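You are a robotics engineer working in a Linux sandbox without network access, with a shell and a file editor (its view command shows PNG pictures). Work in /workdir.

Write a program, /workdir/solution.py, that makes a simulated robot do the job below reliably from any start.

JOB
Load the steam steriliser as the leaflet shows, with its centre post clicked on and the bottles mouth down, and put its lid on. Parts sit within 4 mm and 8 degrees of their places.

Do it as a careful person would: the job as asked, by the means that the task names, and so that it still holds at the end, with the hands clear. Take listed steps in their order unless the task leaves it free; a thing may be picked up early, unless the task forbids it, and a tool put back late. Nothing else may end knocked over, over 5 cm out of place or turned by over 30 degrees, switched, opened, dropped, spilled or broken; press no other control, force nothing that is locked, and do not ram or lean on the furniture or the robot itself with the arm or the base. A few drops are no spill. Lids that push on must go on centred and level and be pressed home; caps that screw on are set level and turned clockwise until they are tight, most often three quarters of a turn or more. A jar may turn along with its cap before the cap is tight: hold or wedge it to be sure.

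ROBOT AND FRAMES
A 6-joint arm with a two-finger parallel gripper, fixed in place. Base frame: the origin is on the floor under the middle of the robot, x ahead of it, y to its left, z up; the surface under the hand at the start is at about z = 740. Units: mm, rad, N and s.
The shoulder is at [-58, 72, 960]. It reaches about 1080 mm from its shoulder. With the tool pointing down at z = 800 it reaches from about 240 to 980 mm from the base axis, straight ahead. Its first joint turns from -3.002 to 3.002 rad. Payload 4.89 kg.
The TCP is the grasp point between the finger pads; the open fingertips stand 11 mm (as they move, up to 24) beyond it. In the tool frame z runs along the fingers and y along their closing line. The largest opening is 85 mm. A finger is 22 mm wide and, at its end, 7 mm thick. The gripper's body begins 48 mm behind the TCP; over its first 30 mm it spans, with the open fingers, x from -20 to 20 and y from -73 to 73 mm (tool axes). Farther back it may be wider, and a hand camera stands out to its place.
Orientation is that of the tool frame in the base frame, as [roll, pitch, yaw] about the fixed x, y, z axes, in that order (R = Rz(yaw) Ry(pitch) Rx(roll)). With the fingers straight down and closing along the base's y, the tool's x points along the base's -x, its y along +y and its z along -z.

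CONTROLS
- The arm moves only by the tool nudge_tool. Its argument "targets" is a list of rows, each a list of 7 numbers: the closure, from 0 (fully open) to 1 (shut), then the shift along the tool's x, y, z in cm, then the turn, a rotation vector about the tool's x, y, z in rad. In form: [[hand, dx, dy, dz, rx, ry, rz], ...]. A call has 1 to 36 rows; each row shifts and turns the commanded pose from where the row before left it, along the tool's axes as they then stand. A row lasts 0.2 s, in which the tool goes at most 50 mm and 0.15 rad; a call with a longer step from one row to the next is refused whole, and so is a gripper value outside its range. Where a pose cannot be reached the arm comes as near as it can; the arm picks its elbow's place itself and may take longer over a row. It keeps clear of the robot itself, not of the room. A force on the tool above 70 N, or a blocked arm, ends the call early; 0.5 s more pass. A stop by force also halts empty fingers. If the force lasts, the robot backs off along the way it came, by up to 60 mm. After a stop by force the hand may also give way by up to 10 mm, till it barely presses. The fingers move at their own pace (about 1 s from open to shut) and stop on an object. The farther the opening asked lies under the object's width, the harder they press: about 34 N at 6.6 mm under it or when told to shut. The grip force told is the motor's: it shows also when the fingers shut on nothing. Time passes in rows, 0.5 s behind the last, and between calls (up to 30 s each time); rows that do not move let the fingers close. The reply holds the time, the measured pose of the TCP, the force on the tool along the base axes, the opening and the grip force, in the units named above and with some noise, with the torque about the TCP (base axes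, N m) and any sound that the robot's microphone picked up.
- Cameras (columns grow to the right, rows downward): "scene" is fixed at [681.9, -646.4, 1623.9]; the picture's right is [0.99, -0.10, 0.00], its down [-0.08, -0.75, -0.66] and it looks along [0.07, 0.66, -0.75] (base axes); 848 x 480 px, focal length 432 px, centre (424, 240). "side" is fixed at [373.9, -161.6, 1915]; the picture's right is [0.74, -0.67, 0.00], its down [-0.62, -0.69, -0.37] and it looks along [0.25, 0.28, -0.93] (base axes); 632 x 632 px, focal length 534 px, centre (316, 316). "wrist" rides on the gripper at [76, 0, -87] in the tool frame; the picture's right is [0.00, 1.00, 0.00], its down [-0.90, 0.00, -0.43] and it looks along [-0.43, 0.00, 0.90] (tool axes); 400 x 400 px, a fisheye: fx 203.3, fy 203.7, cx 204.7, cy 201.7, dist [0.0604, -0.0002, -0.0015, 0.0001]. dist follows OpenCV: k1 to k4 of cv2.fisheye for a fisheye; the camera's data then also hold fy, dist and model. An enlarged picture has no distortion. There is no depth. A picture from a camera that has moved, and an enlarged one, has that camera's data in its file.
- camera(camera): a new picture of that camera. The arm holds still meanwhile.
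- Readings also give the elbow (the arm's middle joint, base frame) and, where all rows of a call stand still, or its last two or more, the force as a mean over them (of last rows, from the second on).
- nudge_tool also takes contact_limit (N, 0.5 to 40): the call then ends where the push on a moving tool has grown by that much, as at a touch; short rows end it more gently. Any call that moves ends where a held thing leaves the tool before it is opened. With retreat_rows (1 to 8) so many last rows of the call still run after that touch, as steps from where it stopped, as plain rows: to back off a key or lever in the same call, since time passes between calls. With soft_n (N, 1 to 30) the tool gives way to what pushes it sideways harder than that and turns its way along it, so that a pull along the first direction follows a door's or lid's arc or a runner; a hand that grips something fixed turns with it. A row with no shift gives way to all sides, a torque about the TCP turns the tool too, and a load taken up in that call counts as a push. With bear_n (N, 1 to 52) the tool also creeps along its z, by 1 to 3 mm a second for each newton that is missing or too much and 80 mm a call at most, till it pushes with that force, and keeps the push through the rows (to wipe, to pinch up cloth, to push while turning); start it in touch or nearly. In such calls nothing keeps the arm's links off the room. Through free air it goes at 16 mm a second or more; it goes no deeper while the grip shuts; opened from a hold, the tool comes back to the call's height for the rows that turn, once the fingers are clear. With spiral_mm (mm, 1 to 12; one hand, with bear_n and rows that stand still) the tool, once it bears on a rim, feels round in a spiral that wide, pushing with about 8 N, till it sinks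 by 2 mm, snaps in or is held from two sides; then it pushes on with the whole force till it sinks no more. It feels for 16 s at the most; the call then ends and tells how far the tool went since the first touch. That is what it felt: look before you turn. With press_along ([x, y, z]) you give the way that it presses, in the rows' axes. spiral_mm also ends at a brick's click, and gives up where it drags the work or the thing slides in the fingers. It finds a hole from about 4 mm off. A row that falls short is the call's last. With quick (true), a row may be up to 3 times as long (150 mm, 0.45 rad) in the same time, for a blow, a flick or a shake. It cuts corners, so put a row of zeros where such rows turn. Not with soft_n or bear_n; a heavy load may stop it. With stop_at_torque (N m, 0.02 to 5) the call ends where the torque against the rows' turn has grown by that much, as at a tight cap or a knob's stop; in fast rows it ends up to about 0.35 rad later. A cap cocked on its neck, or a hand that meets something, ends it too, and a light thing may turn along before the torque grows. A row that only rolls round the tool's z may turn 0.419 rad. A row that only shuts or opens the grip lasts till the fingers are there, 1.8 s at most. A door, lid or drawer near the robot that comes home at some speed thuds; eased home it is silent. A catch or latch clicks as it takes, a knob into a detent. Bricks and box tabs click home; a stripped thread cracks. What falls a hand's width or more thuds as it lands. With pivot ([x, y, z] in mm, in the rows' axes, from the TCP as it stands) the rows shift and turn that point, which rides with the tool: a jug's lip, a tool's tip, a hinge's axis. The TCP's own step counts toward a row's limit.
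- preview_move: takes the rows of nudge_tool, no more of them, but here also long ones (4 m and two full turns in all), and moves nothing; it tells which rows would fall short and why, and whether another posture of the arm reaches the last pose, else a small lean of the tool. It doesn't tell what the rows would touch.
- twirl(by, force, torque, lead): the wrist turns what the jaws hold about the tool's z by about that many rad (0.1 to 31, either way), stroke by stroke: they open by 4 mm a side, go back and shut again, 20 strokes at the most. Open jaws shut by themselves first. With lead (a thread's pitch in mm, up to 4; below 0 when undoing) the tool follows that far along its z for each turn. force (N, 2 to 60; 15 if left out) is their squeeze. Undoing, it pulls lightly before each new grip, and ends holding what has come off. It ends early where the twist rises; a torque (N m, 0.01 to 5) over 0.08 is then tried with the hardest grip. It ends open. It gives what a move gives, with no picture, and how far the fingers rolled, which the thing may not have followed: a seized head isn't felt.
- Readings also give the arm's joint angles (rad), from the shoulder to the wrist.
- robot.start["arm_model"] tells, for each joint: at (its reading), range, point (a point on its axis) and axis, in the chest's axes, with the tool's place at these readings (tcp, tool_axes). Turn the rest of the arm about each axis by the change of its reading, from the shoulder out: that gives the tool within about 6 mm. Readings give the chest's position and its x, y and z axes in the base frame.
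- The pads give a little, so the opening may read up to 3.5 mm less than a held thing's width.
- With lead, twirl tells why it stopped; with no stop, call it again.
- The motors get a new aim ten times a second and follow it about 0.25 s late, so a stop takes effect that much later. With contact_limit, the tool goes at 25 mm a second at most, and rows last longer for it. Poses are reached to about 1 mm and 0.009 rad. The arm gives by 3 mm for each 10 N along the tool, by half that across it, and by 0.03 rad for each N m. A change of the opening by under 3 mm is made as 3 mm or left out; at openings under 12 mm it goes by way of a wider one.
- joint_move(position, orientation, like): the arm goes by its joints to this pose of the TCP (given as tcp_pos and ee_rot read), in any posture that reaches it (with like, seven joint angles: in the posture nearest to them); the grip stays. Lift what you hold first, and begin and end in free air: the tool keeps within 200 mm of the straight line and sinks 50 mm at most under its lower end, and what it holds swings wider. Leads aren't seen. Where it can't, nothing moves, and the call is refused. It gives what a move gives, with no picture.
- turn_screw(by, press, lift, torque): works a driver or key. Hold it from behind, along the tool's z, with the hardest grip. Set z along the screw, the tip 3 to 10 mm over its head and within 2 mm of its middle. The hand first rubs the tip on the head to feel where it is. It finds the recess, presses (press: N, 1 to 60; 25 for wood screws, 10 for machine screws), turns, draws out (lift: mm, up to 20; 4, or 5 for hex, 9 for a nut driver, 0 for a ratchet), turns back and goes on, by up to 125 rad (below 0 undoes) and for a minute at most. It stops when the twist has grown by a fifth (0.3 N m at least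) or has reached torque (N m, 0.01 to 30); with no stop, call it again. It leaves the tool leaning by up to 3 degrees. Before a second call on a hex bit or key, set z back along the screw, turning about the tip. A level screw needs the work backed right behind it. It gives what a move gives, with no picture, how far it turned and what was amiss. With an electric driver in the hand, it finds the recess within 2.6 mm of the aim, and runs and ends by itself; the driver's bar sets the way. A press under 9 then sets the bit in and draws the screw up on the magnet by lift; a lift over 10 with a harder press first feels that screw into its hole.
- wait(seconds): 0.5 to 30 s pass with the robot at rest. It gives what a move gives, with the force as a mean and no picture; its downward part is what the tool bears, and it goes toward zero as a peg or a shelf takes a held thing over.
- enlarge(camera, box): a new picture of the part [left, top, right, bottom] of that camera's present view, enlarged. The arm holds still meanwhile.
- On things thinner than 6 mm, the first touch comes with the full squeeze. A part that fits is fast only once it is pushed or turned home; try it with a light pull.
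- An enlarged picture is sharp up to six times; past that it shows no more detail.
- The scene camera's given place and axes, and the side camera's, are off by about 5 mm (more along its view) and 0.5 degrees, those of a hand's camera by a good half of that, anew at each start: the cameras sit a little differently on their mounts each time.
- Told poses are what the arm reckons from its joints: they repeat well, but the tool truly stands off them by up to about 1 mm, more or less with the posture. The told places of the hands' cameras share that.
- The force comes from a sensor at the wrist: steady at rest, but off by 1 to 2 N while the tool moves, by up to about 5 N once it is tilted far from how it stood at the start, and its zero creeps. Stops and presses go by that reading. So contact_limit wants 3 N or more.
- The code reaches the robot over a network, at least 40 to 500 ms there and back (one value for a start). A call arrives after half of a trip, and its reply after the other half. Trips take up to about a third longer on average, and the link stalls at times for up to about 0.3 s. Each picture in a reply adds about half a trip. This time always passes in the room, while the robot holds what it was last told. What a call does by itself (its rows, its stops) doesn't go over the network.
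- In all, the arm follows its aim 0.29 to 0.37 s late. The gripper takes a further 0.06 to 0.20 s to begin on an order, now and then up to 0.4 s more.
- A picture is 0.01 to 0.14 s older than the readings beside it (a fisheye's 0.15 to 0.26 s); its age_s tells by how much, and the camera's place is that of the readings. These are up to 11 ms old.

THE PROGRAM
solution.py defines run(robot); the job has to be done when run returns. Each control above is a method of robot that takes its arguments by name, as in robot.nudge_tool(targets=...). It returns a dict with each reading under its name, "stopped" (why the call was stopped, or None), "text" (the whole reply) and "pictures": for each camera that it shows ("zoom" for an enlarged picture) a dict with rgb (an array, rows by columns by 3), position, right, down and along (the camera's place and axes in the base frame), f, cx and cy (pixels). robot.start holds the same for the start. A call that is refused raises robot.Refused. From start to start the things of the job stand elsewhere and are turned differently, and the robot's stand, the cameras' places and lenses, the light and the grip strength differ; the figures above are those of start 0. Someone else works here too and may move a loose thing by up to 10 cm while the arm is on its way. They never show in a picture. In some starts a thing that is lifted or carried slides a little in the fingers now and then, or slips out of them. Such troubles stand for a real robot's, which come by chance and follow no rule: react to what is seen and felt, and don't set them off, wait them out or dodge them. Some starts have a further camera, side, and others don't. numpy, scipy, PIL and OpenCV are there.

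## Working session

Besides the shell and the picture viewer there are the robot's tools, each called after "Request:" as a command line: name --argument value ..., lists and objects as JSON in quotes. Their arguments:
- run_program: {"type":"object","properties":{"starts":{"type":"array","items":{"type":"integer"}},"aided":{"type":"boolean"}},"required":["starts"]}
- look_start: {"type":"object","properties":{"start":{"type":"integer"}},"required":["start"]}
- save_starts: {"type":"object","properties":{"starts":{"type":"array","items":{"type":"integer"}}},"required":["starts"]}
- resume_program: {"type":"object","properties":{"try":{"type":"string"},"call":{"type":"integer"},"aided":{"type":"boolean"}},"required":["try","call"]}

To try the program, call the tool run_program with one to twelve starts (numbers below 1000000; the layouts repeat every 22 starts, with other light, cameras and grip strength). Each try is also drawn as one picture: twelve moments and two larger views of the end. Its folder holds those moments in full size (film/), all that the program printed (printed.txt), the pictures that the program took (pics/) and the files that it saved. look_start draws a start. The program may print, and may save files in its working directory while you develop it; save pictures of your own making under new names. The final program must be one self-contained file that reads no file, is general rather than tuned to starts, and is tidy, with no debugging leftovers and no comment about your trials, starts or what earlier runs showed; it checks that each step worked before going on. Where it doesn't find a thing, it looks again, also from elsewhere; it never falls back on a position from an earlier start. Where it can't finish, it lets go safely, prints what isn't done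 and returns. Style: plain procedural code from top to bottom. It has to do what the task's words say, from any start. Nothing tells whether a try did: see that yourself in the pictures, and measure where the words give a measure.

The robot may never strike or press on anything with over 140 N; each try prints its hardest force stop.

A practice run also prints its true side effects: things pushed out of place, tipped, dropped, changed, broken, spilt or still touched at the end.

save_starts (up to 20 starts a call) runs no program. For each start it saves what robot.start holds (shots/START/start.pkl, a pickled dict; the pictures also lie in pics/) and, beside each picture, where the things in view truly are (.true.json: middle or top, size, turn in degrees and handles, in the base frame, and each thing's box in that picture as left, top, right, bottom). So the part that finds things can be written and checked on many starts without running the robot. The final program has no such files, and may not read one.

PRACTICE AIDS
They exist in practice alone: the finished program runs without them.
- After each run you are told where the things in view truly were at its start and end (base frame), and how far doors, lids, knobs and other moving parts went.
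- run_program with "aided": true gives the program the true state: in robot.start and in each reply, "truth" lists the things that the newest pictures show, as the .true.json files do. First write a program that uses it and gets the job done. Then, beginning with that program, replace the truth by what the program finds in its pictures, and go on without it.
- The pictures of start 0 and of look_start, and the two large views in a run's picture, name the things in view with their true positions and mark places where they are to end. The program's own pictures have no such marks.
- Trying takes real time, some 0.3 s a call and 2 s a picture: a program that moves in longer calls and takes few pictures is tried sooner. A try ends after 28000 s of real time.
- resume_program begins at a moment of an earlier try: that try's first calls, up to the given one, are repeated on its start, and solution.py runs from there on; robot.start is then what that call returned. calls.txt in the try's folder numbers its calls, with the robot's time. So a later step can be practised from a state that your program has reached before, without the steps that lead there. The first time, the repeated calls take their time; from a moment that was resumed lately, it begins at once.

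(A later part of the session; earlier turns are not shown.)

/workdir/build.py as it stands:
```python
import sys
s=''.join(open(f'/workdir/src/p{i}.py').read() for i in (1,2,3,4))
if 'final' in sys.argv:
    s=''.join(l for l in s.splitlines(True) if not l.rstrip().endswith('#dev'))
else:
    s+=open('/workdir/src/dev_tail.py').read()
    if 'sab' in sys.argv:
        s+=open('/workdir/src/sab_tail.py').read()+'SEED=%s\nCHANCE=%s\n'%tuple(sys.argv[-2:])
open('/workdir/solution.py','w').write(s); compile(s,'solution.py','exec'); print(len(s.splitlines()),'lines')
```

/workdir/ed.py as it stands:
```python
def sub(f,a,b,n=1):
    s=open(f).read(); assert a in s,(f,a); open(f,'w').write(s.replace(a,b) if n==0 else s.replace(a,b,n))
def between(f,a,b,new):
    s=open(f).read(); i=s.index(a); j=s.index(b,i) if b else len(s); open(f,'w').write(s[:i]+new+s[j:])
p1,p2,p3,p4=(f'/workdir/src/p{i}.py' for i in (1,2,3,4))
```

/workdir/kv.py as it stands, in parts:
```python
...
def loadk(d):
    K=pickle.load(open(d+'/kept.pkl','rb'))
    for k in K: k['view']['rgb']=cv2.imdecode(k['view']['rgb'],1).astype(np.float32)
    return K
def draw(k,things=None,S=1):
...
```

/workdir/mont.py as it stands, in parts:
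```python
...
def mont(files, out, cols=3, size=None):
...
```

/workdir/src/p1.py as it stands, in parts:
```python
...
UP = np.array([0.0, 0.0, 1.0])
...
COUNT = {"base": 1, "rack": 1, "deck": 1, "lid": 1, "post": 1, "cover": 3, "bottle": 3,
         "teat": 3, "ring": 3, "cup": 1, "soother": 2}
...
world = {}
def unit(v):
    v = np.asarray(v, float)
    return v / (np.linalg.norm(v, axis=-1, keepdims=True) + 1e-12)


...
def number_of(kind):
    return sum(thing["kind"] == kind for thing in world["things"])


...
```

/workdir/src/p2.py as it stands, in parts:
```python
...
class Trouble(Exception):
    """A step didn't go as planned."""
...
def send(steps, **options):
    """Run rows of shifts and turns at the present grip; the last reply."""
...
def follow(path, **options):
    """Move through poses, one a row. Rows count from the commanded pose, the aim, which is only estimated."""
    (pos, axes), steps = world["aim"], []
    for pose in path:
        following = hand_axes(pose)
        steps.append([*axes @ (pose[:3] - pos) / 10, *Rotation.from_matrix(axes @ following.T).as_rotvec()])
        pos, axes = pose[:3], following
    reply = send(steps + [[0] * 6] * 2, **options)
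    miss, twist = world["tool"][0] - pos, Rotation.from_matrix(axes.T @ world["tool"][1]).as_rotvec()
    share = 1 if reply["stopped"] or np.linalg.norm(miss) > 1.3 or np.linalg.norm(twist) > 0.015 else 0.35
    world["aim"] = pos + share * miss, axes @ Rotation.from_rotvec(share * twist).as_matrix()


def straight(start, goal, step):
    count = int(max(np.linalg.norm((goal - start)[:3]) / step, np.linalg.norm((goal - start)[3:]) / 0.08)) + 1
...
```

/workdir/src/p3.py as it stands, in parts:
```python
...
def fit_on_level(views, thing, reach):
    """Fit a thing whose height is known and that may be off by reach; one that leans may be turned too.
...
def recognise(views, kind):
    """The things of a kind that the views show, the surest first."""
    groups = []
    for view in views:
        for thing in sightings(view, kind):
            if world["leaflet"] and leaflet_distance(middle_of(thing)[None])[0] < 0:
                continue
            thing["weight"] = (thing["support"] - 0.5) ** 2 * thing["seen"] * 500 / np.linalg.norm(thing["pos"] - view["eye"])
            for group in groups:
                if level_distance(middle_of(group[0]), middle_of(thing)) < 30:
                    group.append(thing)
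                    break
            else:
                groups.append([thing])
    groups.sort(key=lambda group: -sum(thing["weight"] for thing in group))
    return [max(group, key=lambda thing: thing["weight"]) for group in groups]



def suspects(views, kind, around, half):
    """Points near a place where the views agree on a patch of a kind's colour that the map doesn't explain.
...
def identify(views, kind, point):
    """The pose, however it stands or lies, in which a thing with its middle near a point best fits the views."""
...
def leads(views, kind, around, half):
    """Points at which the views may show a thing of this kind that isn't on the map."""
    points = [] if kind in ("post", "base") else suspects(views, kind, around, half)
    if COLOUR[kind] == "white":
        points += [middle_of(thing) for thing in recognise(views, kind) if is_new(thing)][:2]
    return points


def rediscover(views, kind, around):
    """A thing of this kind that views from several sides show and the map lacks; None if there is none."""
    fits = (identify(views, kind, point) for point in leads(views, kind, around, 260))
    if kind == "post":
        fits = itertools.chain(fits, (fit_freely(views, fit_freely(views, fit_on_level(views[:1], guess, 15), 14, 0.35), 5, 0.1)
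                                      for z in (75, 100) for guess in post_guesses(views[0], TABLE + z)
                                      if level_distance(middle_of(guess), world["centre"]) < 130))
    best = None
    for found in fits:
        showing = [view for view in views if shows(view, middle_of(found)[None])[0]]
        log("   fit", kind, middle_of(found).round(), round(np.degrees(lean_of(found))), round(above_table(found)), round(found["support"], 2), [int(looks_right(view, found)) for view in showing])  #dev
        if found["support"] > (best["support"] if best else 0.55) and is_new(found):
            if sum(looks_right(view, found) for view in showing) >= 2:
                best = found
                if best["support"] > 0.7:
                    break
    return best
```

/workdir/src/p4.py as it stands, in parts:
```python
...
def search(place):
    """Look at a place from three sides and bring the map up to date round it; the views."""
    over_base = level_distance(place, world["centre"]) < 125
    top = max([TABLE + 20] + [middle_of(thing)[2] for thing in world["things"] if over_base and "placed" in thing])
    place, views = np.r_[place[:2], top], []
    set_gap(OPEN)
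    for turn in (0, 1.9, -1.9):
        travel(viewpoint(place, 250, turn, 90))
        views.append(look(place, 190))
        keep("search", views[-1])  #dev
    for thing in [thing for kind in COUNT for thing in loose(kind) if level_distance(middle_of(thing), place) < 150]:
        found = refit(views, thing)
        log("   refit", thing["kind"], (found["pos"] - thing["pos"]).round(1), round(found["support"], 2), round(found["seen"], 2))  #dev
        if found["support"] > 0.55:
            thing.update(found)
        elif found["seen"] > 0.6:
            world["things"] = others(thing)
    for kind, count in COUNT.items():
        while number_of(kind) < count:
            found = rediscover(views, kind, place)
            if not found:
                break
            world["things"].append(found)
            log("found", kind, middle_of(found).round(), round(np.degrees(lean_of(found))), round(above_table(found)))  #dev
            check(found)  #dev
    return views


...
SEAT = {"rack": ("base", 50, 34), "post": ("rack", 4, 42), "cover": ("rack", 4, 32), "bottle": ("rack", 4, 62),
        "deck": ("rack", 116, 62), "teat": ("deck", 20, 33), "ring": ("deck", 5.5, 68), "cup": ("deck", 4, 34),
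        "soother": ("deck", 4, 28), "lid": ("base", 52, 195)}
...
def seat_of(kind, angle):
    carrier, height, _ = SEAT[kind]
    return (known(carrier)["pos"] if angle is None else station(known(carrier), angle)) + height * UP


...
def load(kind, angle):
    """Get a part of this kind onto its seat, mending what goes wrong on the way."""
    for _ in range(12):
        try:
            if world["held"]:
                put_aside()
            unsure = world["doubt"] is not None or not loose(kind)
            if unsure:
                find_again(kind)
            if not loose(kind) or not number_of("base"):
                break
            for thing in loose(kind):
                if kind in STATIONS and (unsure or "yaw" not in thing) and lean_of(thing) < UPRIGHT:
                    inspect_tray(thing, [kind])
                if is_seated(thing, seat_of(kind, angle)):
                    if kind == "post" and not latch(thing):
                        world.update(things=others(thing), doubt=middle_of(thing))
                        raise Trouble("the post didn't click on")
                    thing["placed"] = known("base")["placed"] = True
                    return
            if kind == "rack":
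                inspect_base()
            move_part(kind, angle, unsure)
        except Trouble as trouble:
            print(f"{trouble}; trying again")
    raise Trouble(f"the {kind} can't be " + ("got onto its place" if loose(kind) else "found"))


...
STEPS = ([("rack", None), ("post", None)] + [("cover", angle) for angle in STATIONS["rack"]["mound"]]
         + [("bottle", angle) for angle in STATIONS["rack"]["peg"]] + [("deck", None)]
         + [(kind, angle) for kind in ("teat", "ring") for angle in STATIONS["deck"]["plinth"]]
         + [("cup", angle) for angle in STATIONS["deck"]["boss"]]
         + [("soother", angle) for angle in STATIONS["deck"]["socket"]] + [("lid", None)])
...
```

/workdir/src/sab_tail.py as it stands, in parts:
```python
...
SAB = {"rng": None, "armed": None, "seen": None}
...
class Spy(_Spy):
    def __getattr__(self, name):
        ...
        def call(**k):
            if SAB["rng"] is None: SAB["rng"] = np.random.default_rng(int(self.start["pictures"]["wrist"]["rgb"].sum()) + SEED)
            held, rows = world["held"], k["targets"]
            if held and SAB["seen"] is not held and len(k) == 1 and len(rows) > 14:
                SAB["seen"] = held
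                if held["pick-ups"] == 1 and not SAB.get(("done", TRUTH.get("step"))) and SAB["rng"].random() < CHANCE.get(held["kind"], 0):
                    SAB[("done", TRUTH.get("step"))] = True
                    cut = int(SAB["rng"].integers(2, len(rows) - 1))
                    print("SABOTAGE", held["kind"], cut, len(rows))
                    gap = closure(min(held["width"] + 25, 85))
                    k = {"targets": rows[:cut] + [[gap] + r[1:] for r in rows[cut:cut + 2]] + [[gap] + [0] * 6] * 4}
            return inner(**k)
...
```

```bash
cd /workdir; python3 - <<'E'
from ed import *
sub(p3,'''def rediscover(views, kind, around):
    """A thing of this kind that views from several sides show and the map lacks; None if there is none."""
    fits = (identify(views, kind, point) for point in leads(views, kind, around, 260))
''','''def rediscover(views, kind, around, seats):
    """A thing of this kind that views from several sides show and the map lacks; None if there is none.

    It may have dropped onto one of these seats.
    """
    fits = itertools.chain((fit_on_level(views, {"kind": kind, "pos": seat, "axis": UP}, 5) for seat in seats),
                           (identify(views, kind, point) for point in leads(views, kind, around, 260)))
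''')
sub(p3,"for group in groups]\n\n\n\ndef","for group in groups]\n\n\ndef")
sub(p4,'''    for kind, count in COUNT.items():
        while number_of(kind) < count:
            found = rediscover(views, kind, place)
''','''    built = [thing["kind"] for thing in world["things"] if "placed" in thing]
    for kind, count in COUNT.items():
        seats = [seat_of(kind, angle) for step, angle in STEPS if step == kind and SEAT[kind][0] in built]
        while number_of(kind) < count:
            found = rediscover(views, kind, place, seats)
''')
sub(p2,'''    reply = send(steps + [[0] * 6] * 2, **options)
    miss,''','''    reply = send(steps + [[0] * 6] * 2, **options)
    push = np.linalg.norm(reply["force"])
    if push > 20 and not options:
        send([[*axes @ unit(reply["force"]) * (0.03 * push + 0.5), 0, 0, 0]] + [[0] * 6] * 3)
        world.update(aim=world["tool"], doubt=world["pose"][:3])
        raise Trouble("the hand ran into something")
    miss,''')
sub('/workdir/src/sab_tail.py','cut = int(SAB["rng"].integers(2, len(rows) - 1))','cut = min(int(SAB["rng"].integers(2, len(rows) - 1)), 30)')
E
for s in 3 4 10 13 0 1; do echo == $s; awk '/SABOTAGE/{f=1} f{print} /mended in|step FAILED/{f=0}' runs/018_start$s/log.txt | grep -E "LOST|found|aside [0-9i]|direct|trying|mended|pinch|spiral" | cut -c1-75 | awk '/LOST bottle \[(761|531)/{g=1} /mended|FAILED/{g=0} !g' | tr '\n' '|' | sed 's/; trying again//g; s/The /\nThe /g' | cut -c1-700; done
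```

```text
== 3
LOST bottle [685. 233. 918.] 178 78.4 0.0|the bottle slipped out of the fingers|found bottle [581. 420. 767.] 90 0|bottle 90 direct 0.2 [0.73 0.   0.   0.  ] 529.8|the fingers didn't get hold of the bottle|found bottle [571. 492. 844.] 0 0|bottle 90 direct 0.2 [0.77 0.   0.   0.  ] 602.8|
The bottle mended in 188|LOST ring [740.  31. 882.] 142 78.4 0.0|the ring slipped out of the fingers|found ring [751.  22. 750.] 0 0|ring 210 direct 0.0 [-0.23  0.    0.    0.  ] 1227.4|
The ring mended in 112|LOST cup [685. 280. 967.] 226 60.0 0.1|the cup slipped out of the fingers|found cup [685. 302. 758.] 0 0|cup 270 direct 1.2 [-1.38  0.3   0.    0.  ] 1384.3|
The cup mended in 126|LOST soother [753. 212. 941.] 201 48.4 0.2|the soother slipped out of the fingers|found soother [876. 268. 754.] 117 0|soother 30 direct 0.9 [0.14 0.3  0.   0.  ] 1514.5|
The soother mended in 114|
== 4
LOST cover [543. 562. 878.] 138 78.1 0.0|the cover slipped out of the fingers|found cover [522. 582. 764.] 0 0|cover 30 direct 0.5 [1.03 0.15 0.   0.  ] 267.7|
The cover mended in 129|
The teat mended in 80|LOST ring [1069. -140.  858.] 118 78.4 0.0|the ring slipped out of the fingers|found ring [1054. -194.  750.] 180 0|ring 330 aside 5.6 [-0.19  0.75  0.    0.  ] 2096.6|ring 330 direct 0.1 [0.75 0.   0.   0.  ] 2166.7|the ring isn't where it was|found ring [418. 330. 750.] 0 0|ring 330 direct 0.1 [0.74 0.   0.   0.  ] 2200.9|
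The ring mended in 220|LOST soother [868. 176. 872.] 132 48.0 0.1|the soother slipped out of the fingers|found soother [881. 231. 761.] 0 0|soother 150 direct 0.8 [1.84 0.15 0.   0.  ] 2388.2|
The soother mended in 112|
== 10
LOST cover [592. 173. 907.] 167 78.1 0.0|the cover slipped out of the fingers|found cover [581. 257. 764.] 180 0|cover 270 aside 8.5 [2.29 0.45 0.   0.  ] 491.2|cover 270 aside 0.3 [-0.68  0.6   0.    0.  ] 552.6|cover 270 direct 0.6 [2.73 0.15 0.   0.  ] 589.5|
The cover mended in 200|
The bottle mended in 822|LOST bottle [289. 297. 768.] 26 78.4 0.0|the bottle slipped out of the fingers|found bottle [296. 295. 844.] 0 0|bottle 330 direct 0.2 [0.9 0.  0.  0. ] 1555.5|
The bottle mended in 101|LOST teat [533.  86. 959.] 219 54.2 0.1|the teat slipped out of the fingers|found teat [534.  86. 944.] 0 186|
The teat mended in 65|LOST soother [828.  55. 775.] 35 47.7 0.0|the soother slipped out of the fingers|found soother [856.  67. 761.] 0 0|soother 30 direct 0.5 [0.08 0.   0.   0.  ] 2058.7|
The soother mended in 91|
== 13
LOST cover [628. 384. 830.] 90 78.3 0.1|the cover slipped out of the fingers|found cover [511. 368. 766.] 114 0|cover 30 direct 1.3 [ 1.1  -0.15  0.    0.  ] 261.2|
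The cover mended in 140|LOST bottle [717. 283. 916.] 176 78.9 0.0|the bottle slipped out of the fingers|bottle 90 direct 0.2 [0.62 0.   0.   0.  ] 906.0|LOST bottle [663. 444. 803.] 63 44.7 0.1|the bottle slipped out of the fingers|found bottle [633. 499. 844.] 0 0|bottle 90 direct 0.2 [0.72 0.   0.   0.  ] 1391.8|the hand didn't get where it should|the hand didn't get where it should|bottle 90 direct 0.2 [1. 0. 0. 0.] 1444.6|the hand didn't get where it should|the hand didn't get where it should|bottle 90 direct 1.5 [0.86 0.3  0.   0.  ] 1494.6|the hand didn't get where it should|the hand didn't get where it should|bottle 90 direct 2.3 [ 0.73 -0.45  0.    0.  ] 1542.4|the bottle isn't where
The step FAILED the bottle can't be found|LOST ring [730. 274. 982.] 242 77.7 0.1|the ring slipped out of the fingers|found ring [735. 273. 931.] 25 170|ring 90 aside 0.1 [-0.57 -0.15  0.    0.  ] 3325.5|ring 90 direct 0.0 [0.84 0.   0.   0.  ] 3386.6|
The ring mended in 175|LOST cup [647. 282. 973.] 233 60.3 0.0|the cup slipped out of the fingers|found cup [529. 342. 757.] 97 0|cup 270 aside 0.2 [ 0.7 -0.9  0.   0. ] 3563.1|cup 270 direct 0.0 [0.85 0.   0.   0.  ] 3617.2|
The cup mended in 140|
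== 0
LOST teat [614.  76. 963.] 223 54.4 0.0|the teat slipped out of the fingers|found teat [597.   8. 751.] 113 0|teat 210 direct 0.2 [1.6 0.  0.  0. ] 702.4|
The teat mended in 151|LOST teat [ 626.  132. 1018.] 260 52.0 0.0|the teat slipped out of the fingers|found teat [613. 113. 924.] 141 168|teat 330 aside inf False 858.0|  pinch (array([614.5649429 , 114.88275851, 938.05641963,   0.97339669,  -0|found teat [425. 564. 751.] 113 0|teat 330 aside 0.9 [-0.54  0.6   0.    0.  ] 936.7|the hand ran into something|teat 330 aside 0.9 [-0.58  0.6   0.    0.  ] 995.2|teat 330 direct 0.0 [0.75 0.   0.   0.  ] 1035.3|
The teat mended in 308|
== 1
LOST cover [582. 218. 830.] 90 78.3 0.0|the cover slipped out of the fingers|found cover [570. 233. 764.] 0 0|cover 150 direct 0.7 [1.93 0.15 0.   0.  ] 466.7|
The cover mended in 278|
```

```bash
cd /workdir; awk '/SABOTAGE bottle/{f=1} f{print} /mended in/{f=0}' runs/018_start3/log.txt | cut -c1-150; echo; awk '/teat 330 aside 0.9/{f=1} f{print; if(++n>8) exit}' runs/018_start0/log.txt | cut -c1-200; echo;  awk '/SABOTAGE cover/{f=1} f{print} /mended in/{f=0}' runs/018_start1/log.txt | grep -v refit | cut -c1-120
```

```text
SABOTAGE bottle 30 36
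  NOTE 500.7 heard: thud
LOST bottle [685. 233. 918.] 178 78.4 0.0
the bottle slipped out of the fingers; trying again
   refit soother [-0.2 -0.4  0. ] 1.0 1.0
   fit bottle [581. 420. 767.] 90 0 0.65 [1, 1, 1]
   fit bottle [954. 275. 844.] 0 0 0.37 [0]
   fit bottle [827. 198. 844.] 0 0 0.35 [0, 0, 0]
   fit bottle [895. 342. 844.] 0 0 0.36 [0, 0, 1]
   fit bottle [571. 491. 844.] 0 0 0.99 [1]
found bottle [581. 420. 767.] 90 0
  truth-err bottle [-0.2  2.6  0.8] [54.0, 54.0, 106.0]
bottle 90 direct 0.2 [0.73 0.   0.   0.  ] 529.8
  sight bottle [-8.1  1.7  0. ] 0.15 1.0
  truth-err bottle [ 14.2 -25.6  -0.2] [54.0, 54.0, 106.0]
  gripped bottle False 66.4 0.6 [-0.5  0.1 30.5]
the fingers didn't get hold of the bottle; trying again
   refit bottle [-2.1 10.6  0. ] 0.18 1.0
   refit bottle [-3.9 -0.   0. ] 0.84 1.0
   refit bottle [-0.4 -1.2  0. ] 0.6 1.0
   fit bottle [571. 492. 844.] 0 0 0.83 [1, 1, 1]
found bottle [571. 492. 844.] 0 0
bottle 90 direct 0.2 [0.77 0.   0.   0.  ] 602.8
  sight bottle [0.5 0.2 0. ] 1.0 1.0
  gripped bottle True 51.2 24.7 [-0.5 -0.2  0.9]
  carrier (array([-0.4, -0.2,  0. ]), np.float64(-0.0), 16)
  short [ 0.46  0.44 -0.1   0.    0.    0.  ]
  sight bottle [-0.5  0.2  0. ] 0.77 1.0
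  placed bottle -0.1 [-0.1  0.7  0. ]
  truth-err bottle [ 1.7  1.2 -0.2] [54.0, 54.0, 106.0]
The bottle mended in 188

teat 330 aside 0.9 [-0.54  0.6   0.    0.  ] 936.7
  sight teat [ 0.2 -0.5  0. ] 0.95 1.0
  truth-err teat [-0.3 -0.4  0.4] [38.0, 38.0, 36.0]
  NOTE 963.2 stopped in row 5: the held thing left the tool
the hand ran into something; trying again
   refit teat [-0.9  0.3  0. ] 0.85 1.0
teat 330 aside 0.9 [-0.58  0.6   0.    0.  ] 995.2
  sight teat [0.3 0.3 0. ] 0.95 1.0
  truth-err teat [ 0.1 -0.7  0.4] [38.0, 38.0, 36.0]

SABOTAGE cover 24 36
  NOTE 434.2 heard: thud
LOST cover [582. 218. 830.] 90 78.3 0.0
the cover slipped out of the fingers; trying again
   fit cover [570. 233. 764.] 0 0 0.64 [1, 1, 1]
   fit cover [569. 250. 766.] 114 0 0.24 [1, 1, 1]
   fit cover [666. 134. 764.] 0 0 0.35 [0, 0, 0]
   fit cover [572. 230. 764.] 0 0 0.55 [1, 1, 1]
found cover [570. 233. 764.] 0 0
  truth-err cover [ 0.4 -0.2 -0.2] [54.0, 54.0, 47.0]
cover 150 direct 0.7 [1.93 0.15 0.   0.  ] 466.7
  sight cover [-4.4 -3.1  0. ] 0.99 1.0
  truth-err cover [-0.8 -0.3 -0.2] [54.0, 54.0, 47.0]
  gripped cover True 49.2 12.5 [ 0.4  0.  -0.1]
  carrier (array([-3.4, -0.2,  0. ]), np.float64(-0.008), 8)
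  short [-0.13  0.49  5.5   0.   -0.    0.  ]
  sight cover [-0.3 -0.7  0. ] 0.99 1.0
  placed cover 5.5 [-0.4 -0.2  0. ]
  truth-err cover [-0.  -1.8 -0.2] [54.0, 54.0, 47.0]
The cover mended in 278
```

```bash
cd /workdir; python3 build.py sab 1 "dict(cover=.2,bottle=.35,teat=.2,ring=.2,cup=.3,soother=.3,post=.6,deck=.5,lid=.5,rack=.3)"
```

```text
1817 lines
```

Request:
run_program --starts '[0,1,4,10,13,2,5,6]' --aided true

```text
start 0: the program ran to its end; ended at 1641 s after 523 calls; force stops 0; side effects: none; picture: runs/019_start0/film.png
truly, at the start (base frame, mm): steriliser base middle [629.0, 134.0, 772.0], turned -45.0 degrees; bottle rack middle [405.0, 256.0, 763.0], turned -33.0 degrees; teat deck middle [709.0, -144.0, 756.0], turned 53.0 degrees; steriliser lid middle [1096.0, -6.0, 845.0], turned -132.0 degrees; washed bottle middle [539.0, 379.0, 793.0], turned 121.0 degrees; washed cover middle [191.0, 384.0, 764.0], turned -112.0 degrees; washed teat middle [459.0, 33.0, 758.0], turned 117.0 degrees; washed ring middle [854.0, -356.0, 750.0], turned -117.0 degrees; washed bottle middle [554.0, 541.0, 793.0], turned 174.0 degrees; washed cover middle [386.0, 469.0, 764.0], turned 66.0 degrees; washed teat middle [537.0, 13.0, 758.0], turned -169.0 degrees; washed ring middle [1016.0, -212.0, 750.0], turned -133.0 degrees; washed bottle middle [431.0, 565.0, 793.0], turned -148.0 degrees; washed cover middle [359.0, 633.0, 764.0], turned 154.0 degrees; washed teat middle [589.0, -48.0, 758.0], turned 147.0 degrees; washed ring middle [760.0, 239.0, 750.0], turned 160.0 degrees
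truly, at the end (base frame, mm): steriliser base middle [621.0, 189.0, 772.0], turned -42.0 degrees; bottle rack middle [619.0, 190.0, 813.0], turned -65.0 degrees; teat deck middle [620.0, 190.0, 922.0], turned 55.0 degrees; steriliser lid middle [621.0, 190.0, 897.0], turned -111.0 degrees; washed bottle middle [612.0, 128.0, 847.0], turned 117.0 degrees; washed cover middle [625.0, 251.0, 818.0], turned 14.0 degrees; washed teat middle [570.0, 225.0, 944.0], turned 133.0 degrees; washed ring middle [571.0, 225.0, 922.0], turned -113.0 degrees; washed bottle middle [673.0, 215.0, 847.0], turned 145.0 degrees; washed cover middle [669.0, 154.0, 818.0], turned 15.0 degrees; washed teat middle [615.0, 129.0, 944.0], turned -151.0 degrees; washed ring middle [674.0, 216.0, 922.0], turned -145.0 degrees; washed bottle middle [569.0, 225.0, 847.0], turned 171.0 degrees; washed cover middle [564.0, 164.0, 818.0], turned 84.0 degrees; washed teat middle [675.0, 216.0, 944.0], turned 173.0 degrees; washed ring middle [615.0, 130.0, 922.0], turned 13.0 degrees
The rack mended in 158
The cover mended in 119
The cover mended in 143
The bottle mended in 56
The ring mended in 202
The lid mended in 117
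The steriliser is loaded and its lid is on.
cpu 121 t 1641.1

start 1: the program ran to its end; ended at 639 s after 155 calls; force stops 0; side effects: none; picture: runs/019_start1/film.png
truly, at the start (base frame, mm): steriliser base middle [596.0, 89.0, 772.0], turned -43.0 degrees; bottle rack middle [337.0, 186.0, 763.0], turned 49.0 degrees; teat deck middle [675.0, -176.0, 756.0], turned 135.0 degrees; steriliser lid middle [1087.0, 35.0, 845.0], turned 98.0 degrees; washed bottle middle [526.0, 389.0, 793.0], turned 134.0 degrees; washed cover middle [236.0, 422.0, 764.0], turned -24.0 degrees; washed teat middle [462.0, -9.0, 758.0], turned 150.0 degrees; washed ring middle [851.0, -152.0, 750.0], turned 40.0 degrees; washed bottle middle [537.0, 501.0, 793.0], turned -167.0 degrees; washed cover middle [202.0, 317.0, 764.0], turned -83.0 degrees; washed teat middle [502.0, 224.0, 758.0], turned 113.0 degrees; washed ring middle [909.0, -266.0, 750.0], turned 174.0 degrees; washed bottle middle [406.0, 508.0, 793.0], turned -117.0 degrees; washed cover middle [410.0, 362.0, 764.0], turned -76.0 degrees; washed teat middle [804.0, -55.0, 758.0], turned -25.0 degrees; washed ring middle [803.0, 118.0, 750.0], turned 4.0 degrees
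truly, at the end (base frame, mm): steriliser base middle [596.0, 89.0, 772.0], turned -43.0 degrees; bottle rack middle [596.0, 90.0, 813.0], turned 25.0 degrees; teat deck middle [675.0, -176.0, 756.0], turned 135.0 degrees; steriliser lid middle [1087.0, 35.0, 845.0], turned 98.0 degrees; washed bottle middle [526.0, 389.0, 793.0], turned 134.0 degrees; washed cover middle [236.0, 422.0, 764.0], turned -24.0 degrees; washed teat middle [462.0, -9.0, 758.0], turned 150.0 degrees; washed ring middle [851.0, -152.0, 750.0], turned 40.0 degrees; washed bottle middle [537.0, 501.0, 793.0], turned -167.0 degrees; washed cover middle [202.0, 317.0, 764.0], turned -83.0 degrees; washed teat middle [502.0, 224.0, 758.0], turned 113.0 degrees; washed ring middle [909.0, -266.0, 750.0], turned 174.0 degrees; washed bottle middle [406.0, 508.0, 793.0], turned -117.0 degrees; washed cover middle [410.0, 362.0, 764.0], turned -76.0 degrees; washed teat middle [804.0, -55.0, 758.0], turned -25.0 degrees; washed ring middle [803.0, 118.0, 750.0], turned 4.0 degrees
The step FAILED the post can't be got onto its place
Giving up: the post can't be got onto its place. Not done: post, cover, cover, cover, bottle, bottle, bottle, deck, teat, teat, teat, ring, ring, ring
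cpu 89 t 639.1

start 4: the program ran to its end; ended at 1366 s after 482 calls; force stops 0; side effects: none; picture: runs/019_start4/film.png
truly, at the start (base frame, mm): steriliser base middle [700.0, 205.0, 772.0], turned -45.0 degrees; bottle rack middle [440.0, 307.0, 763.0], turned 55.0 degrees; teat deck middle [854.0, -57.0, 756.0], turned 138.0 degrees; steriliser lid middle [1122.0, 28.0, 845.0], turned 43.0 degrees; washed bottle middle [720.0, 428.0, 793.0], turned 141.0 degrees; washed cover middle [457.0, 638.0, 764.0], turned 1.0 degrees; washed teat middle [576.0, 408.0, 758.0], turned 172.0 degrees; washed ring middle [962.0, -234.0, 750.0], turned 180.0 degrees; washed bottle middle [529.0, 517.0, 793.0], turned -144.0 degrees; washed cover middle [329.0, 444.0, 764.0], turned 122.0 degrees; washed teat middle [605.0, 60.0, 758.0], turned 123.0 degrees; washed ring middle [1074.0, -152.0, 750.0], turned 77.0 degrees; washed bottle middle [596.0, 585.0, 793.0], turned -136.0 degrees; washed cover middle [207.0, 392.0, 764.0], turned -52.0 degrees; washed teat middle [675.0, 7.0, 758.0], turned 159.0 degrees; washed ring middle [928.0, 134.0, 750.0], turned -77.0 degrees
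truly, at the end (base frame, mm): steriliser base middle [700.0, 205.0, 772.0], turned -45.0 degrees; bottle rack middle [699.0, 206.0, 813.0], turned 34.0 degrees; teat deck middle [699.0, 206.0, 922.0], turned 154.0 degrees; steriliser lid middle [701.0, 206.0, 897.0], turned 59.0 degrees; washed bottle middle [671.0, 151.0, 847.0], turned 120.0 degrees; washed cover middle [732.0, 156.0, 818.0], turned 70.0 degrees; washed teat middle [672.0, 152.0, 944.0], turned 149.0 degrees; washed ring middle [760.0, 211.0, 922.0], turned -149.0 degrees; washed bottle middle [663.0, 257.0, 847.0], turned 161.0 degrees; washed cover middle [726.0, 262.0, 818.0], turned -50.0 degrees; washed teat middle [760.0, 211.0, 944.0], turned 132.0 degrees; washed ring middle [664.0, 256.0, 922.0], turned 108.0 degrees; washed bottle middle [758.0, 210.0, 847.0], turned -167.0 degrees; washed cover middle [637.0, 202.0, 818.0], turned -118.0 degrees; washed teat middle [664.0, 257.0, 944.0], turned -173.0 degrees; washed ring middle [672.0, 153.0, 922.0], turned -41.0 degrees
The post mended in 103
The bottle mended in 103
The cup mended in 87
The lid mended in 127
The steriliser is loaded and its lid is on.
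cpu 88 t 1366.2

start 10: the program ran to its end; ended at 1547 s after 529 calls; force stops 0; side effects: none; picture: runs/019_start10/film.png
truly, at the start (base frame, mm): steriliser base middle [594.0, 99.0, 772.0], turned -45.0 degrees; bottle rack middle [307.0, 244.0, 763.0], turned 137.0 degrees; teat deck middle [701.0, -164.0, 756.0], turned -135.0 degrees; steriliser lid middle [1085.0, -25.0, 845.0], turned 28.0 degrees; washed bottle middle [571.0, 339.0, 793.0], turned 138.0 degrees; washed cover middle [190.0, 479.0, 764.0], turned -150.0 degrees; washed teat middle [365.0, 107.0, 758.0], turned -3.0 degrees; washed ring middle [786.0, -389.0, 750.0], turned -24.0 degrees; washed bottle middle [446.0, 433.0, 793.0], turned -179.0 degrees; washed cover middle [527.0, 615.0, 764.0], turned 43.0 degrees; washed teat middle [440.0, -29.0, 758.0], turned 157.0 degrees; washed ring middle [877.0, -220.0, 750.0], turned 13.0 degrees; washed bottle middle [313.0, 487.0, 793.0], turned -136.0 degrees; washed cover middle [524.0, 483.0, 764.0], turned -114.0 degrees; washed teat middle [530.0, -74.0, 758.0], turned 26.0 degrees; washed ring middle [793.0, 22.0, 750.0], turned 58.0 degrees
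truly, at the end (base frame, mm): steriliser base middle [594.0, 99.0, 772.0], turned -45.0 degrees; bottle rack middle [594.0, 100.0, 813.0], turned 103.0 degrees; teat deck middle [594.0, 100.0, 922.0], turned -135.0 degrees; steriliser lid middle [595.0, 100.0, 897.0], turned 37.0 degrees; washed bottle middle [534.0, 86.0, 847.0], turned 113.0 degrees; washed cover middle [654.0, 113.0, 818.0], turned -26.0 degrees; washed teat middle [535.0, 84.0, 944.0], turned -9.0 degrees; washed ring middle [609.0, 158.0, 922.0], turned 66.0 degrees; washed bottle middle [634.0, 55.0, 847.0], turned 131.0 degrees; washed cover middle [552.0, 145.0, 818.0], turned -55.0 degrees; washed teat middle [609.0, 158.0, 944.0], turned -177.0 degrees; washed ring middle [637.0, 56.0, 922.0], turned -2.0 degrees; washed bottle middle [611.0, 158.0, 847.0], turned -175.0 degrees; washed cover middle [576.0, 41.0, 818.0], turned 164.0 degrees; washed teat middle [637.0, 56.0, 944.0], turned 44.0 degrees; washed ring middle [535.0, 83.0, 922.0], turned 67.0 degrees
The rack mended in 107
The post mended in 110
The cover mended in 112
The cover mended in 108
The cup mended in 91
The lid mended in 115
The steriliser is loaded and its lid is on.
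cpu 121 t 1546.5

start 13: the program ran to its end; ended at 2203 s after 763 calls; force stops 0; side effects: none; picture: runs/019_start13/film.png
truly, at the start (base frame, mm): steriliser base middle [693.0, 229.0, 772.0], turned -48.0 degrees; bottle rack middle [398.0, 322.0, 763.0], turned -122.0 degrees; teat deck middle [832.0, -25.0, 756.0], turned -47.0 degrees; steriliser lid middle [1075.0, 85.0, 845.0], turned 159.0 degrees; washed bottle middle [488.0, 486.0, 793.0], turned 117.0 degrees; washed cover middle [289.0, 444.0, 764.0], turned -94.0 degrees; washed teat middle [544.0, 118.0, 758.0], turned 131.0 degrees; washed ring middle [956.0, -216.0, 750.0], turned -88.0 degrees; washed bottle middle [562.0, 605.0, 793.0], turned -155.0 degrees; washed cover middle [182.0, 518.0, 764.0], turned 14.0 degrees; washed teat middle [642.0, -48.0, 758.0], turned 19.0 degrees; washed ring middle [1001.0, -111.0, 750.0], turned 170.0 degrees; washed bottle middle [486.0, 658.0, 793.0], turned -150.0 degrees; washed cover middle [311.0, 542.0, 764.0], turned -48.0 degrees; washed teat middle [592.0, 48.0, 758.0], turned 177.0 degrees; washed ring middle [872.0, 153.0, 750.0], turned -33.0 degrees
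truly, at the end (base frame, mm): steriliser base middle [693.0, 229.0, 772.0], turned -48.0 degrees; bottle rack middle [695.0, 229.0, 813.0], turned -147.0 degrees; teat deck middle [695.0, 229.0, 922.0], turned 92.0 degrees; steriliser lid middle [693.0, 230.0, 897.0], turned 172.0 degrees; washed bottle middle [722.0, 283.0, 847.0], turned 91.0 degrees; washed cover middle [666.0, 174.0, 818.0], turned -148.0 degrees; washed teat middle [724.0, 283.0, 944.0], turned -175.0 degrees; washed ring middle [728.0, 176.0, 922.0], turned -95.0 degrees; washed bottle middle [633.0, 225.0, 847.0], turned 173.0 degrees; washed cover middle [756.0, 231.0, 818.0], turned -109.0 degrees; washed teat middle [728.0, 177.0, 944.0], turned 35.0 degrees; washed ring middle [725.0, 283.0, 922.0], turned -154.0 degrees; washed bottle middle [726.0, 177.0, 847.0], turned 144.0 degrees; washed cover middle [664.0, 281.0, 818.0], turned -169.0 degrees; washed teat middle [635.0, 226.0, 944.0], turned -170.0 degrees; washed ring middle [636.0, 226.0, 922.0], turned -46.0 degrees
The rack mended in 108
The ring mended in 142
The cup mended in 157
The step FAILED the lid can't be found
The steriliser is loaded and its lid is on.
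cpu 201 t 2203.4

start 2: the program ran to its end; ended at 1422 s after 477 calls; force stops 0; side effects: none; picture: runs/019_start2/film.png
truly, at the start (base frame, mm): steriliser base middle [696.0, 234.0, 772.0], turned -45.0 degrees; bottle rack middle [388.0, 329.0, 763.0], turned -136.0 degrees; teat deck middle [792.0, -26.0, 756.0], turned -126.0 degrees; steriliser lid middle [1133.0, 131.0, 845.0], turned 29.0 degrees; washed bottle middle [677.0, 584.0, 793.0], turned 123.0 degrees; washed cover middle [213.0, 492.0, 764.0], turned 126.0 degrees; washed teat middle [493.0, 215.0, 758.0], turned 179.0 degrees; washed ring middle [836.0, -203.0, 750.0], turned -112.0 degrees; washed bottle middle [584.0, 616.0, 793.0], turned -177.0 degrees; washed cover middle [275.0, 576.0, 764.0], turned -109.0 degrees; washed teat middle [542.0, 166.0, 758.0], turned 154.0 degrees; washed ring middle [1009.0, -22.0, 750.0], turned 108.0 degrees; washed bottle middle [460.0, 688.0, 793.0], turned -143.0 degrees; washed cover middle [549.0, 443.0, 764.0], turned -115.0 degrees; washed teat middle [615.0, 50.0, 758.0], turned 65.0 degrees; washed ring middle [864.0, 181.0, 750.0], turned 143.0 degrees
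truly, at the end (base frame, mm): steriliser base middle [696.0, 234.0, 772.0], turned -45.0 degrees; bottle rack middle [695.0, 234.0, 813.0], turned -175.0 degrees; teat deck middle [696.0, 234.0, 922.0], turned -44.0 degrees; steriliser lid middle [696.0, 233.0, 897.0], turned 45.0 degrees; washed bottle middle [702.0, 173.0, 847.0], turned 117.0 degrees; washed cover middle [749.0, 208.0, 818.0], turned -156.0 degrees; washed teat middle [637.0, 248.0, 944.0], turned -174.0 degrees; washed ring middle [736.0, 278.0, 922.0], turned -60.0 degrees; washed bottle middle [640.0, 261.0, 847.0], turned 158.0 degrees; washed cover middle [643.0, 198.0, 818.0], turned -149.0 degrees; washed teat middle [737.0, 278.0, 944.0], turned 176.0 degrees; washed ring middle [713.0, 175.0, 922.0], turned -136.0 degrees; washed bottle middle [746.0, 269.0, 847.0], turned -175.0 degrees; washed cover middle [690.0, 296.0, 818.0], turned 125.0 degrees; washed teat middle [712.0, 175.0, 944.0], turned 88.0 degrees; washed ring middle [637.0, 249.0, 922.0], turned 109.0 degrees
The post mended in 115
The bottle mended in 96
The bottle mended in 53
The ring mended in 100
The ring mended in 96
The lid mended in 56
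The steriliser is loaded and its lid is on.
cpu 119 t 1422.2

start 5: the program ran to its end; ended at 2345 s after 749 calls; force stops 0; side effects: none; picture: runs/019_start5/film.png
truly, at the start (base frame, mm): steriliser base middle [594.0, 170.0, 772.0], turned -45.0 degrees; bottle rack middle [342.0, 271.0, 763.0], turned -31.0 degrees; teat deck middle [742.0, -108.0, 756.0], turned 63.0 degrees; steriliser lid middle [1090.0, 47.0, 845.0], turned 55.0 degrees; washed bottle middle [584.0, 449.0, 793.0], turned 152.0 degrees; washed cover middle [214.0, 380.0, 764.0], turned -168.0 degrees; washed teat middle [433.0, 106.0, 758.0], turned 163.0 degrees; washed ring middle [825.0, -315.0, 750.0], turned -141.0 degrees; washed bottle middle [416.0, 468.0, 793.0], turned -169.0 degrees; washed cover middle [276.0, 513.0, 764.0], turned 28.0 degrees; washed teat middle [506.0, 38.0, 758.0], turned -83.0 degrees; washed ring middle [1010.0, -195.0, 750.0], turned 106.0 degrees; washed bottle middle [465.0, 624.0, 793.0], turned -126.0 degrees; washed cover middle [598.0, 574.0, 764.0], turned -90.0 degrees; washed teat middle [612.0, -17.0, 758.0], turned 139.0 degrees; washed ring middle [839.0, 93.0, 750.0], turned 101.0 degrees
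truly, at the end (base frame, mm): steriliser base middle [594.0, 170.0, 772.0], turned -45.0 degrees; bottle rack middle [593.0, 170.0, 813.0], turned -63.0 degrees; teat deck middle [593.0, 170.0, 922.0], turned 178.0 degrees; steriliser lid middle [595.0, 170.0, 897.0], turned 70.0 degrees; washed bottle middle [540.0, 203.0, 847.0], turned 125.0 degrees; washed cover middle [537.0, 142.0, 818.0], turned 147.0 degrees; washed teat middle [591.0, 109.0, 944.0], turned 158.0 degrees; washed ring middle [647.0, 198.0, 922.0], turned -105.0 degrees; washed bottle middle [590.0, 109.0, 847.0], turned -178.0 degrees; washed cover middle [643.0, 138.0, 818.0], turned -128.0 degrees; washed teat middle [540.0, 202.0, 944.0], turned -82.0 degrees; washed ring middle [540.0, 203.0, 922.0], turned 119.0 degrees; washed bottle middle [646.0, 198.0, 847.0], turned -166.0 degrees; washed cover middle [594.0, 232.0, 818.0], turned 127.0 degrees; washed teat middle [647.0, 199.0, 944.0], turned 156.0 degrees; washed ring middle [590.0, 109.0, 922.0], turned 166.0 degrees
The post mended in 103
The cover mended in 223
The deck mended in 134
The teat mended in 166
The cup mended in 53
The step FAILED the soother can't be got onto its place
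The step FAILED the soother can't be got onto its place
The steriliser is loaded and its lid is on.
cpu 134 t 2345.2

start 6: the program ran to its end; ended at 1883 s after 571 calls; force stops 0; side effects: none; picture: runs/019_start6/film.png
truly, at the start (base frame, mm): steriliser base middle [609.0, 55.0, 772.0], turned -51.0 degrees; bottle rack middle [377.0, 159.0, 763.0], turned -140.0 degrees; teat deck middle [756.0, -165.0, 756.0], turned -45.0 degrees; steriliser lid middle [1114.0, -65.0, 845.0], turned -159.0 degrees; washed bottle middle [602.0, 388.0, 793.0], turned 149.0 degrees; washed cover middle [184.0, 330.0, 764.0], turned 102.0 degrees; washed teat middle [443.0, -22.0, 758.0], turned -33.0 degrees; washed ring middle [999.0, -291.0, 750.0], turned -117.0 degrees; washed bottle middle [487.0, 378.0, 793.0], turned -174.0 degrees; washed cover middle [229.0, 242.0, 764.0], turned -17.0 degrees; washed teat middle [549.0, 283.0, 758.0], turned 100.0 degrees; washed ring middle [823.0, -345.0, 750.0], turned -156.0 degrees; washed bottle middle [531.0, 522.0, 793.0], turned -118.0 degrees; washed cover middle [375.0, 525.0, 764.0], turned 98.0 degrees; washed teat middle [524.0, -107.0, 758.0], turned 159.0 degrees; washed ring middle [749.0, 156.0, 750.0], turned 77.0 degrees
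truly, at the end (base frame, mm): steriliser base middle [609.0, 55.0, 772.0], turned -51.0 degrees; bottle rack middle [609.0, 57.0, 813.0], turned -156.0 degrees; teat deck middle [609.0, 56.0, 922.0], turned -34.0 degrees; steriliser lid middle [609.0, 55.0, 897.0], turned -147.0 degrees; washed bottle middle [633.0, 2.0, 847.0], turned 99.0 degrees; washed cover middle [584.0, 111.0, 818.0], turned 15.0 degrees; washed teat middle [643.0, 107.0, 944.0], turned -18.0 degrees; washed ring middle [636.0, 3.0, 922.0], turned -177.0 degrees; washed bottle middle [643.0, 106.0, 847.0], turned 155.0 degrees; washed cover middle [574.0, 7.0, 818.0], turned 116.0 degrees; washed teat middle [636.0, 2.0, 944.0], turned 76.0 degrees; washed ring middle [642.0, 107.0, 922.0], turned -89.0 degrees; washed bottle middle [549.0, 64.0, 847.0], turned -158.0 degrees; washed cover middle [670.0, 51.0, 818.0], turned 89.0 degrees; washed teat middle [549.0, 60.0, 944.0], turned 176.0 degrees; washed ring middle [550.0, 60.0, 922.0], turned 85.0 degrees
The rack mended in 118
The post mended in 246
The bottle mended in 220
The deck mended in 105
The teat mended in 134
The ring mended in 106
The ring mended in 103
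The steriliser is loaded and its lid is on.
cpu 149 t 1883.3
```

```bash
cd /workdir; awk '/SABOTAGE post/{f=1} f{print}' runs/019_start1/log.txt | grep -v -e refit | cut -c1-170 | head -50
```

```text
SABOTAGE post 8 30
LOST post [635. 225. 824.] 70 47.7 0.0
the post slipped out of the fingers; trying again
   fit post [599.  90. 872.] 0 54 0.09 [0, 0, 0]
   fit post [669. 187. 755.] 90 0 0.84 [1, 1, 1]
found post [669. 187. 755.] 90 0
post None aside inf False 250.5
  pinch None
the fingers have no room round the post; trying again
post None aside inf False 293.1
  pinch None
the fingers have no room round the post; trying again
post None aside inf False 329.5
  pinch None
the fingers have no room round the post; trying again
post None aside inf False 366.5
  pinch None
the fingers have no room round the post; trying again
post None aside inf False 404.7
  pinch None
the fingers have no room round the post; trying again
post None aside inf False 443.9
  pinch None
the fingers have no room round the post; trying again
post None aside inf False 482.3
  pinch None
the fingers have no room round the post; trying again
post None aside inf False 519.8
  pinch None
the fingers have no room round the post; trying again
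post None aside inf False 556.6
  pinch None
the fingers have no room round the post; trying again
post None aside inf False 593.3
  pinch None
the fingers have no room round the post; trying again
post None aside inf False 630.0
  pinch None
the fingers have no room round the post; trying again
The step FAILED the post can't be got onto its place
Giving up: the post can't be got onto its place. Not done: post, cover, cover, cover, bottle, bottle, bottle, deck, teat, teat, teat, ring, ring, ring, cup, soother, soot
cpu 89 t 639.1
```

```bash
cd /workdir; awk '/SABOTAGE lid/{f=1} f{print}' runs/019_start13/log.txt | grep -v -e refit | cut -c1-150 | head -24; echo ...; awk '/SABOTAGE soother/{f=1} f{print}' runs/019_start5/log.txt | grep -v -e refit -e truth-err | cut -c1-170 | head -44
```

```text
SABOTAGE lid 30 36
  NOTE 1860.6 heard: thud
LOST lid [694. 227. 986.] 246 57.9 0.0
the lid slipped out of the fingers; trying again
   fit lid [691. 232. 990.] 0 52 0.49 [1, 1, 1]
   fit lid [ 780.  392. 1005.] 0 67 0.2 [0, 1]
   fit lid [795. 405. 938.] 0 0 0.09 [0, 0, 0]
   fit lid [772. 442. 938.] 0 0 0.07 [0, 1]
   fit lid [728. 449. 997.] 0 60 0.23 [0, 0]
   fit lid [693. 226. 990.] 0 52 0.0 []
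   fit lid [765. 566. 938.] 0 0 0.53 []
   fit lid [699. 560. 938.] 0 0 0.1 [0]
   fit lid [871. 308. 938.] 0 0 0.3 [0]
   fit lid [735. 325. 938.] 0 0 0.09 [0, 0, 1]
   fit lid [693. 226. 990.] 0 52 0.0 []
   fit lid [857. 333. 938.] 0 0 0.33 [1]
   fit lid [819. 304. 938.] 0 0 0.09 [0]
   fit lid [732. 574. 938.] 0 0 0.06 [0]
   fit lid [752. 512. 938.] 0 0 0.14 [0, 0, 0]
   fit lid [693. 226. 990.] 0 52 0.0 []
   fit lid [839. 597. 938.] 0 0 0.24 [1, 1, 1]
   fit lid [819. 597. 938.] 0 0 0.23 [1, 1, 1]
   fit lid [778. 550. 938.] 0 0 0.23 [0, 0, 0]
   fit lid [ 758.  542. 1024.] 0 87 0.37 [0, 0, 0]
...
SABOTAGE soother 20 30
LOST soother [550. 145. 965.] 225 48.3 0.0
the soother slipped out of the fingers; trying again
   fit soother [537. 142. 931.] 0 170 0.28 [0, 0, 0]
   fit soother [643. 139. 931.] 0 170 0.31 [0, 0, 0]
   fit soother [565. 146. 911.] 174 150 0.9 [1, 1, 1]
found soother [565. 146. 911.] 174 150
soother 30 aside inf False 1567.4
  pinch None
the fingers have no room round the soother; trying again
soother 30 aside inf False 1602.5
  pinch None
the fingers have no room round the soother; trying again
soother 30 aside inf False 1632.5
  pinch None
the fingers have no room round the soother; trying again
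soother 30 aside inf False 1662.6
  pinch None
the fingers have no room round the soother; trying again
soother 30 aside inf False 1692.8
  pinch None
the fingers have no room round the soother; trying again
soother 30 aside inf False 1723.2
  pinch None
the fingers have no room round the soother; trying again
soother 30 aside inf False 1753.7
  pinch None
the fingers have no room round the soother; trying again
soother 30 aside inf False 1784.0
  pinch None
the fingers have no room round the soother; trying again
soother 30 aside inf False 1814.1
  pinch None
the fingers have no room round the soother; trying again
soother 30 aside inf False 1844.2
  pinch None
the fingers have no room round the soother; trying again
soother 30 aside inf False 1874.5
  pinch None
the fingers have no room round the soother; trying again
The step FAILED the soother can't be got onto its place
soother 150 aside inf False 1905.1
  pinch None
the fingers have no room round the soother; trying again
```

```bash
cd /workdir; python3 build.py; python3 - <<'E'
import sys; sys.argv=['x']
exec(open('kv.py').read().split("if __name__")[0])
ims=[]
for d,kind in (('runs/019_start1','post'),('runs/019_start13','lid'),('runs/019_start5','soother')):
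    K=loadk(d); S=[k for k in K if k['tag']=='search' and k['step'][0]==kind][:3]
    ims+=[draw(k) for k in S]
mont(ims,'tmp/s.png',3,450)
E
```

```text
1784 lines
```

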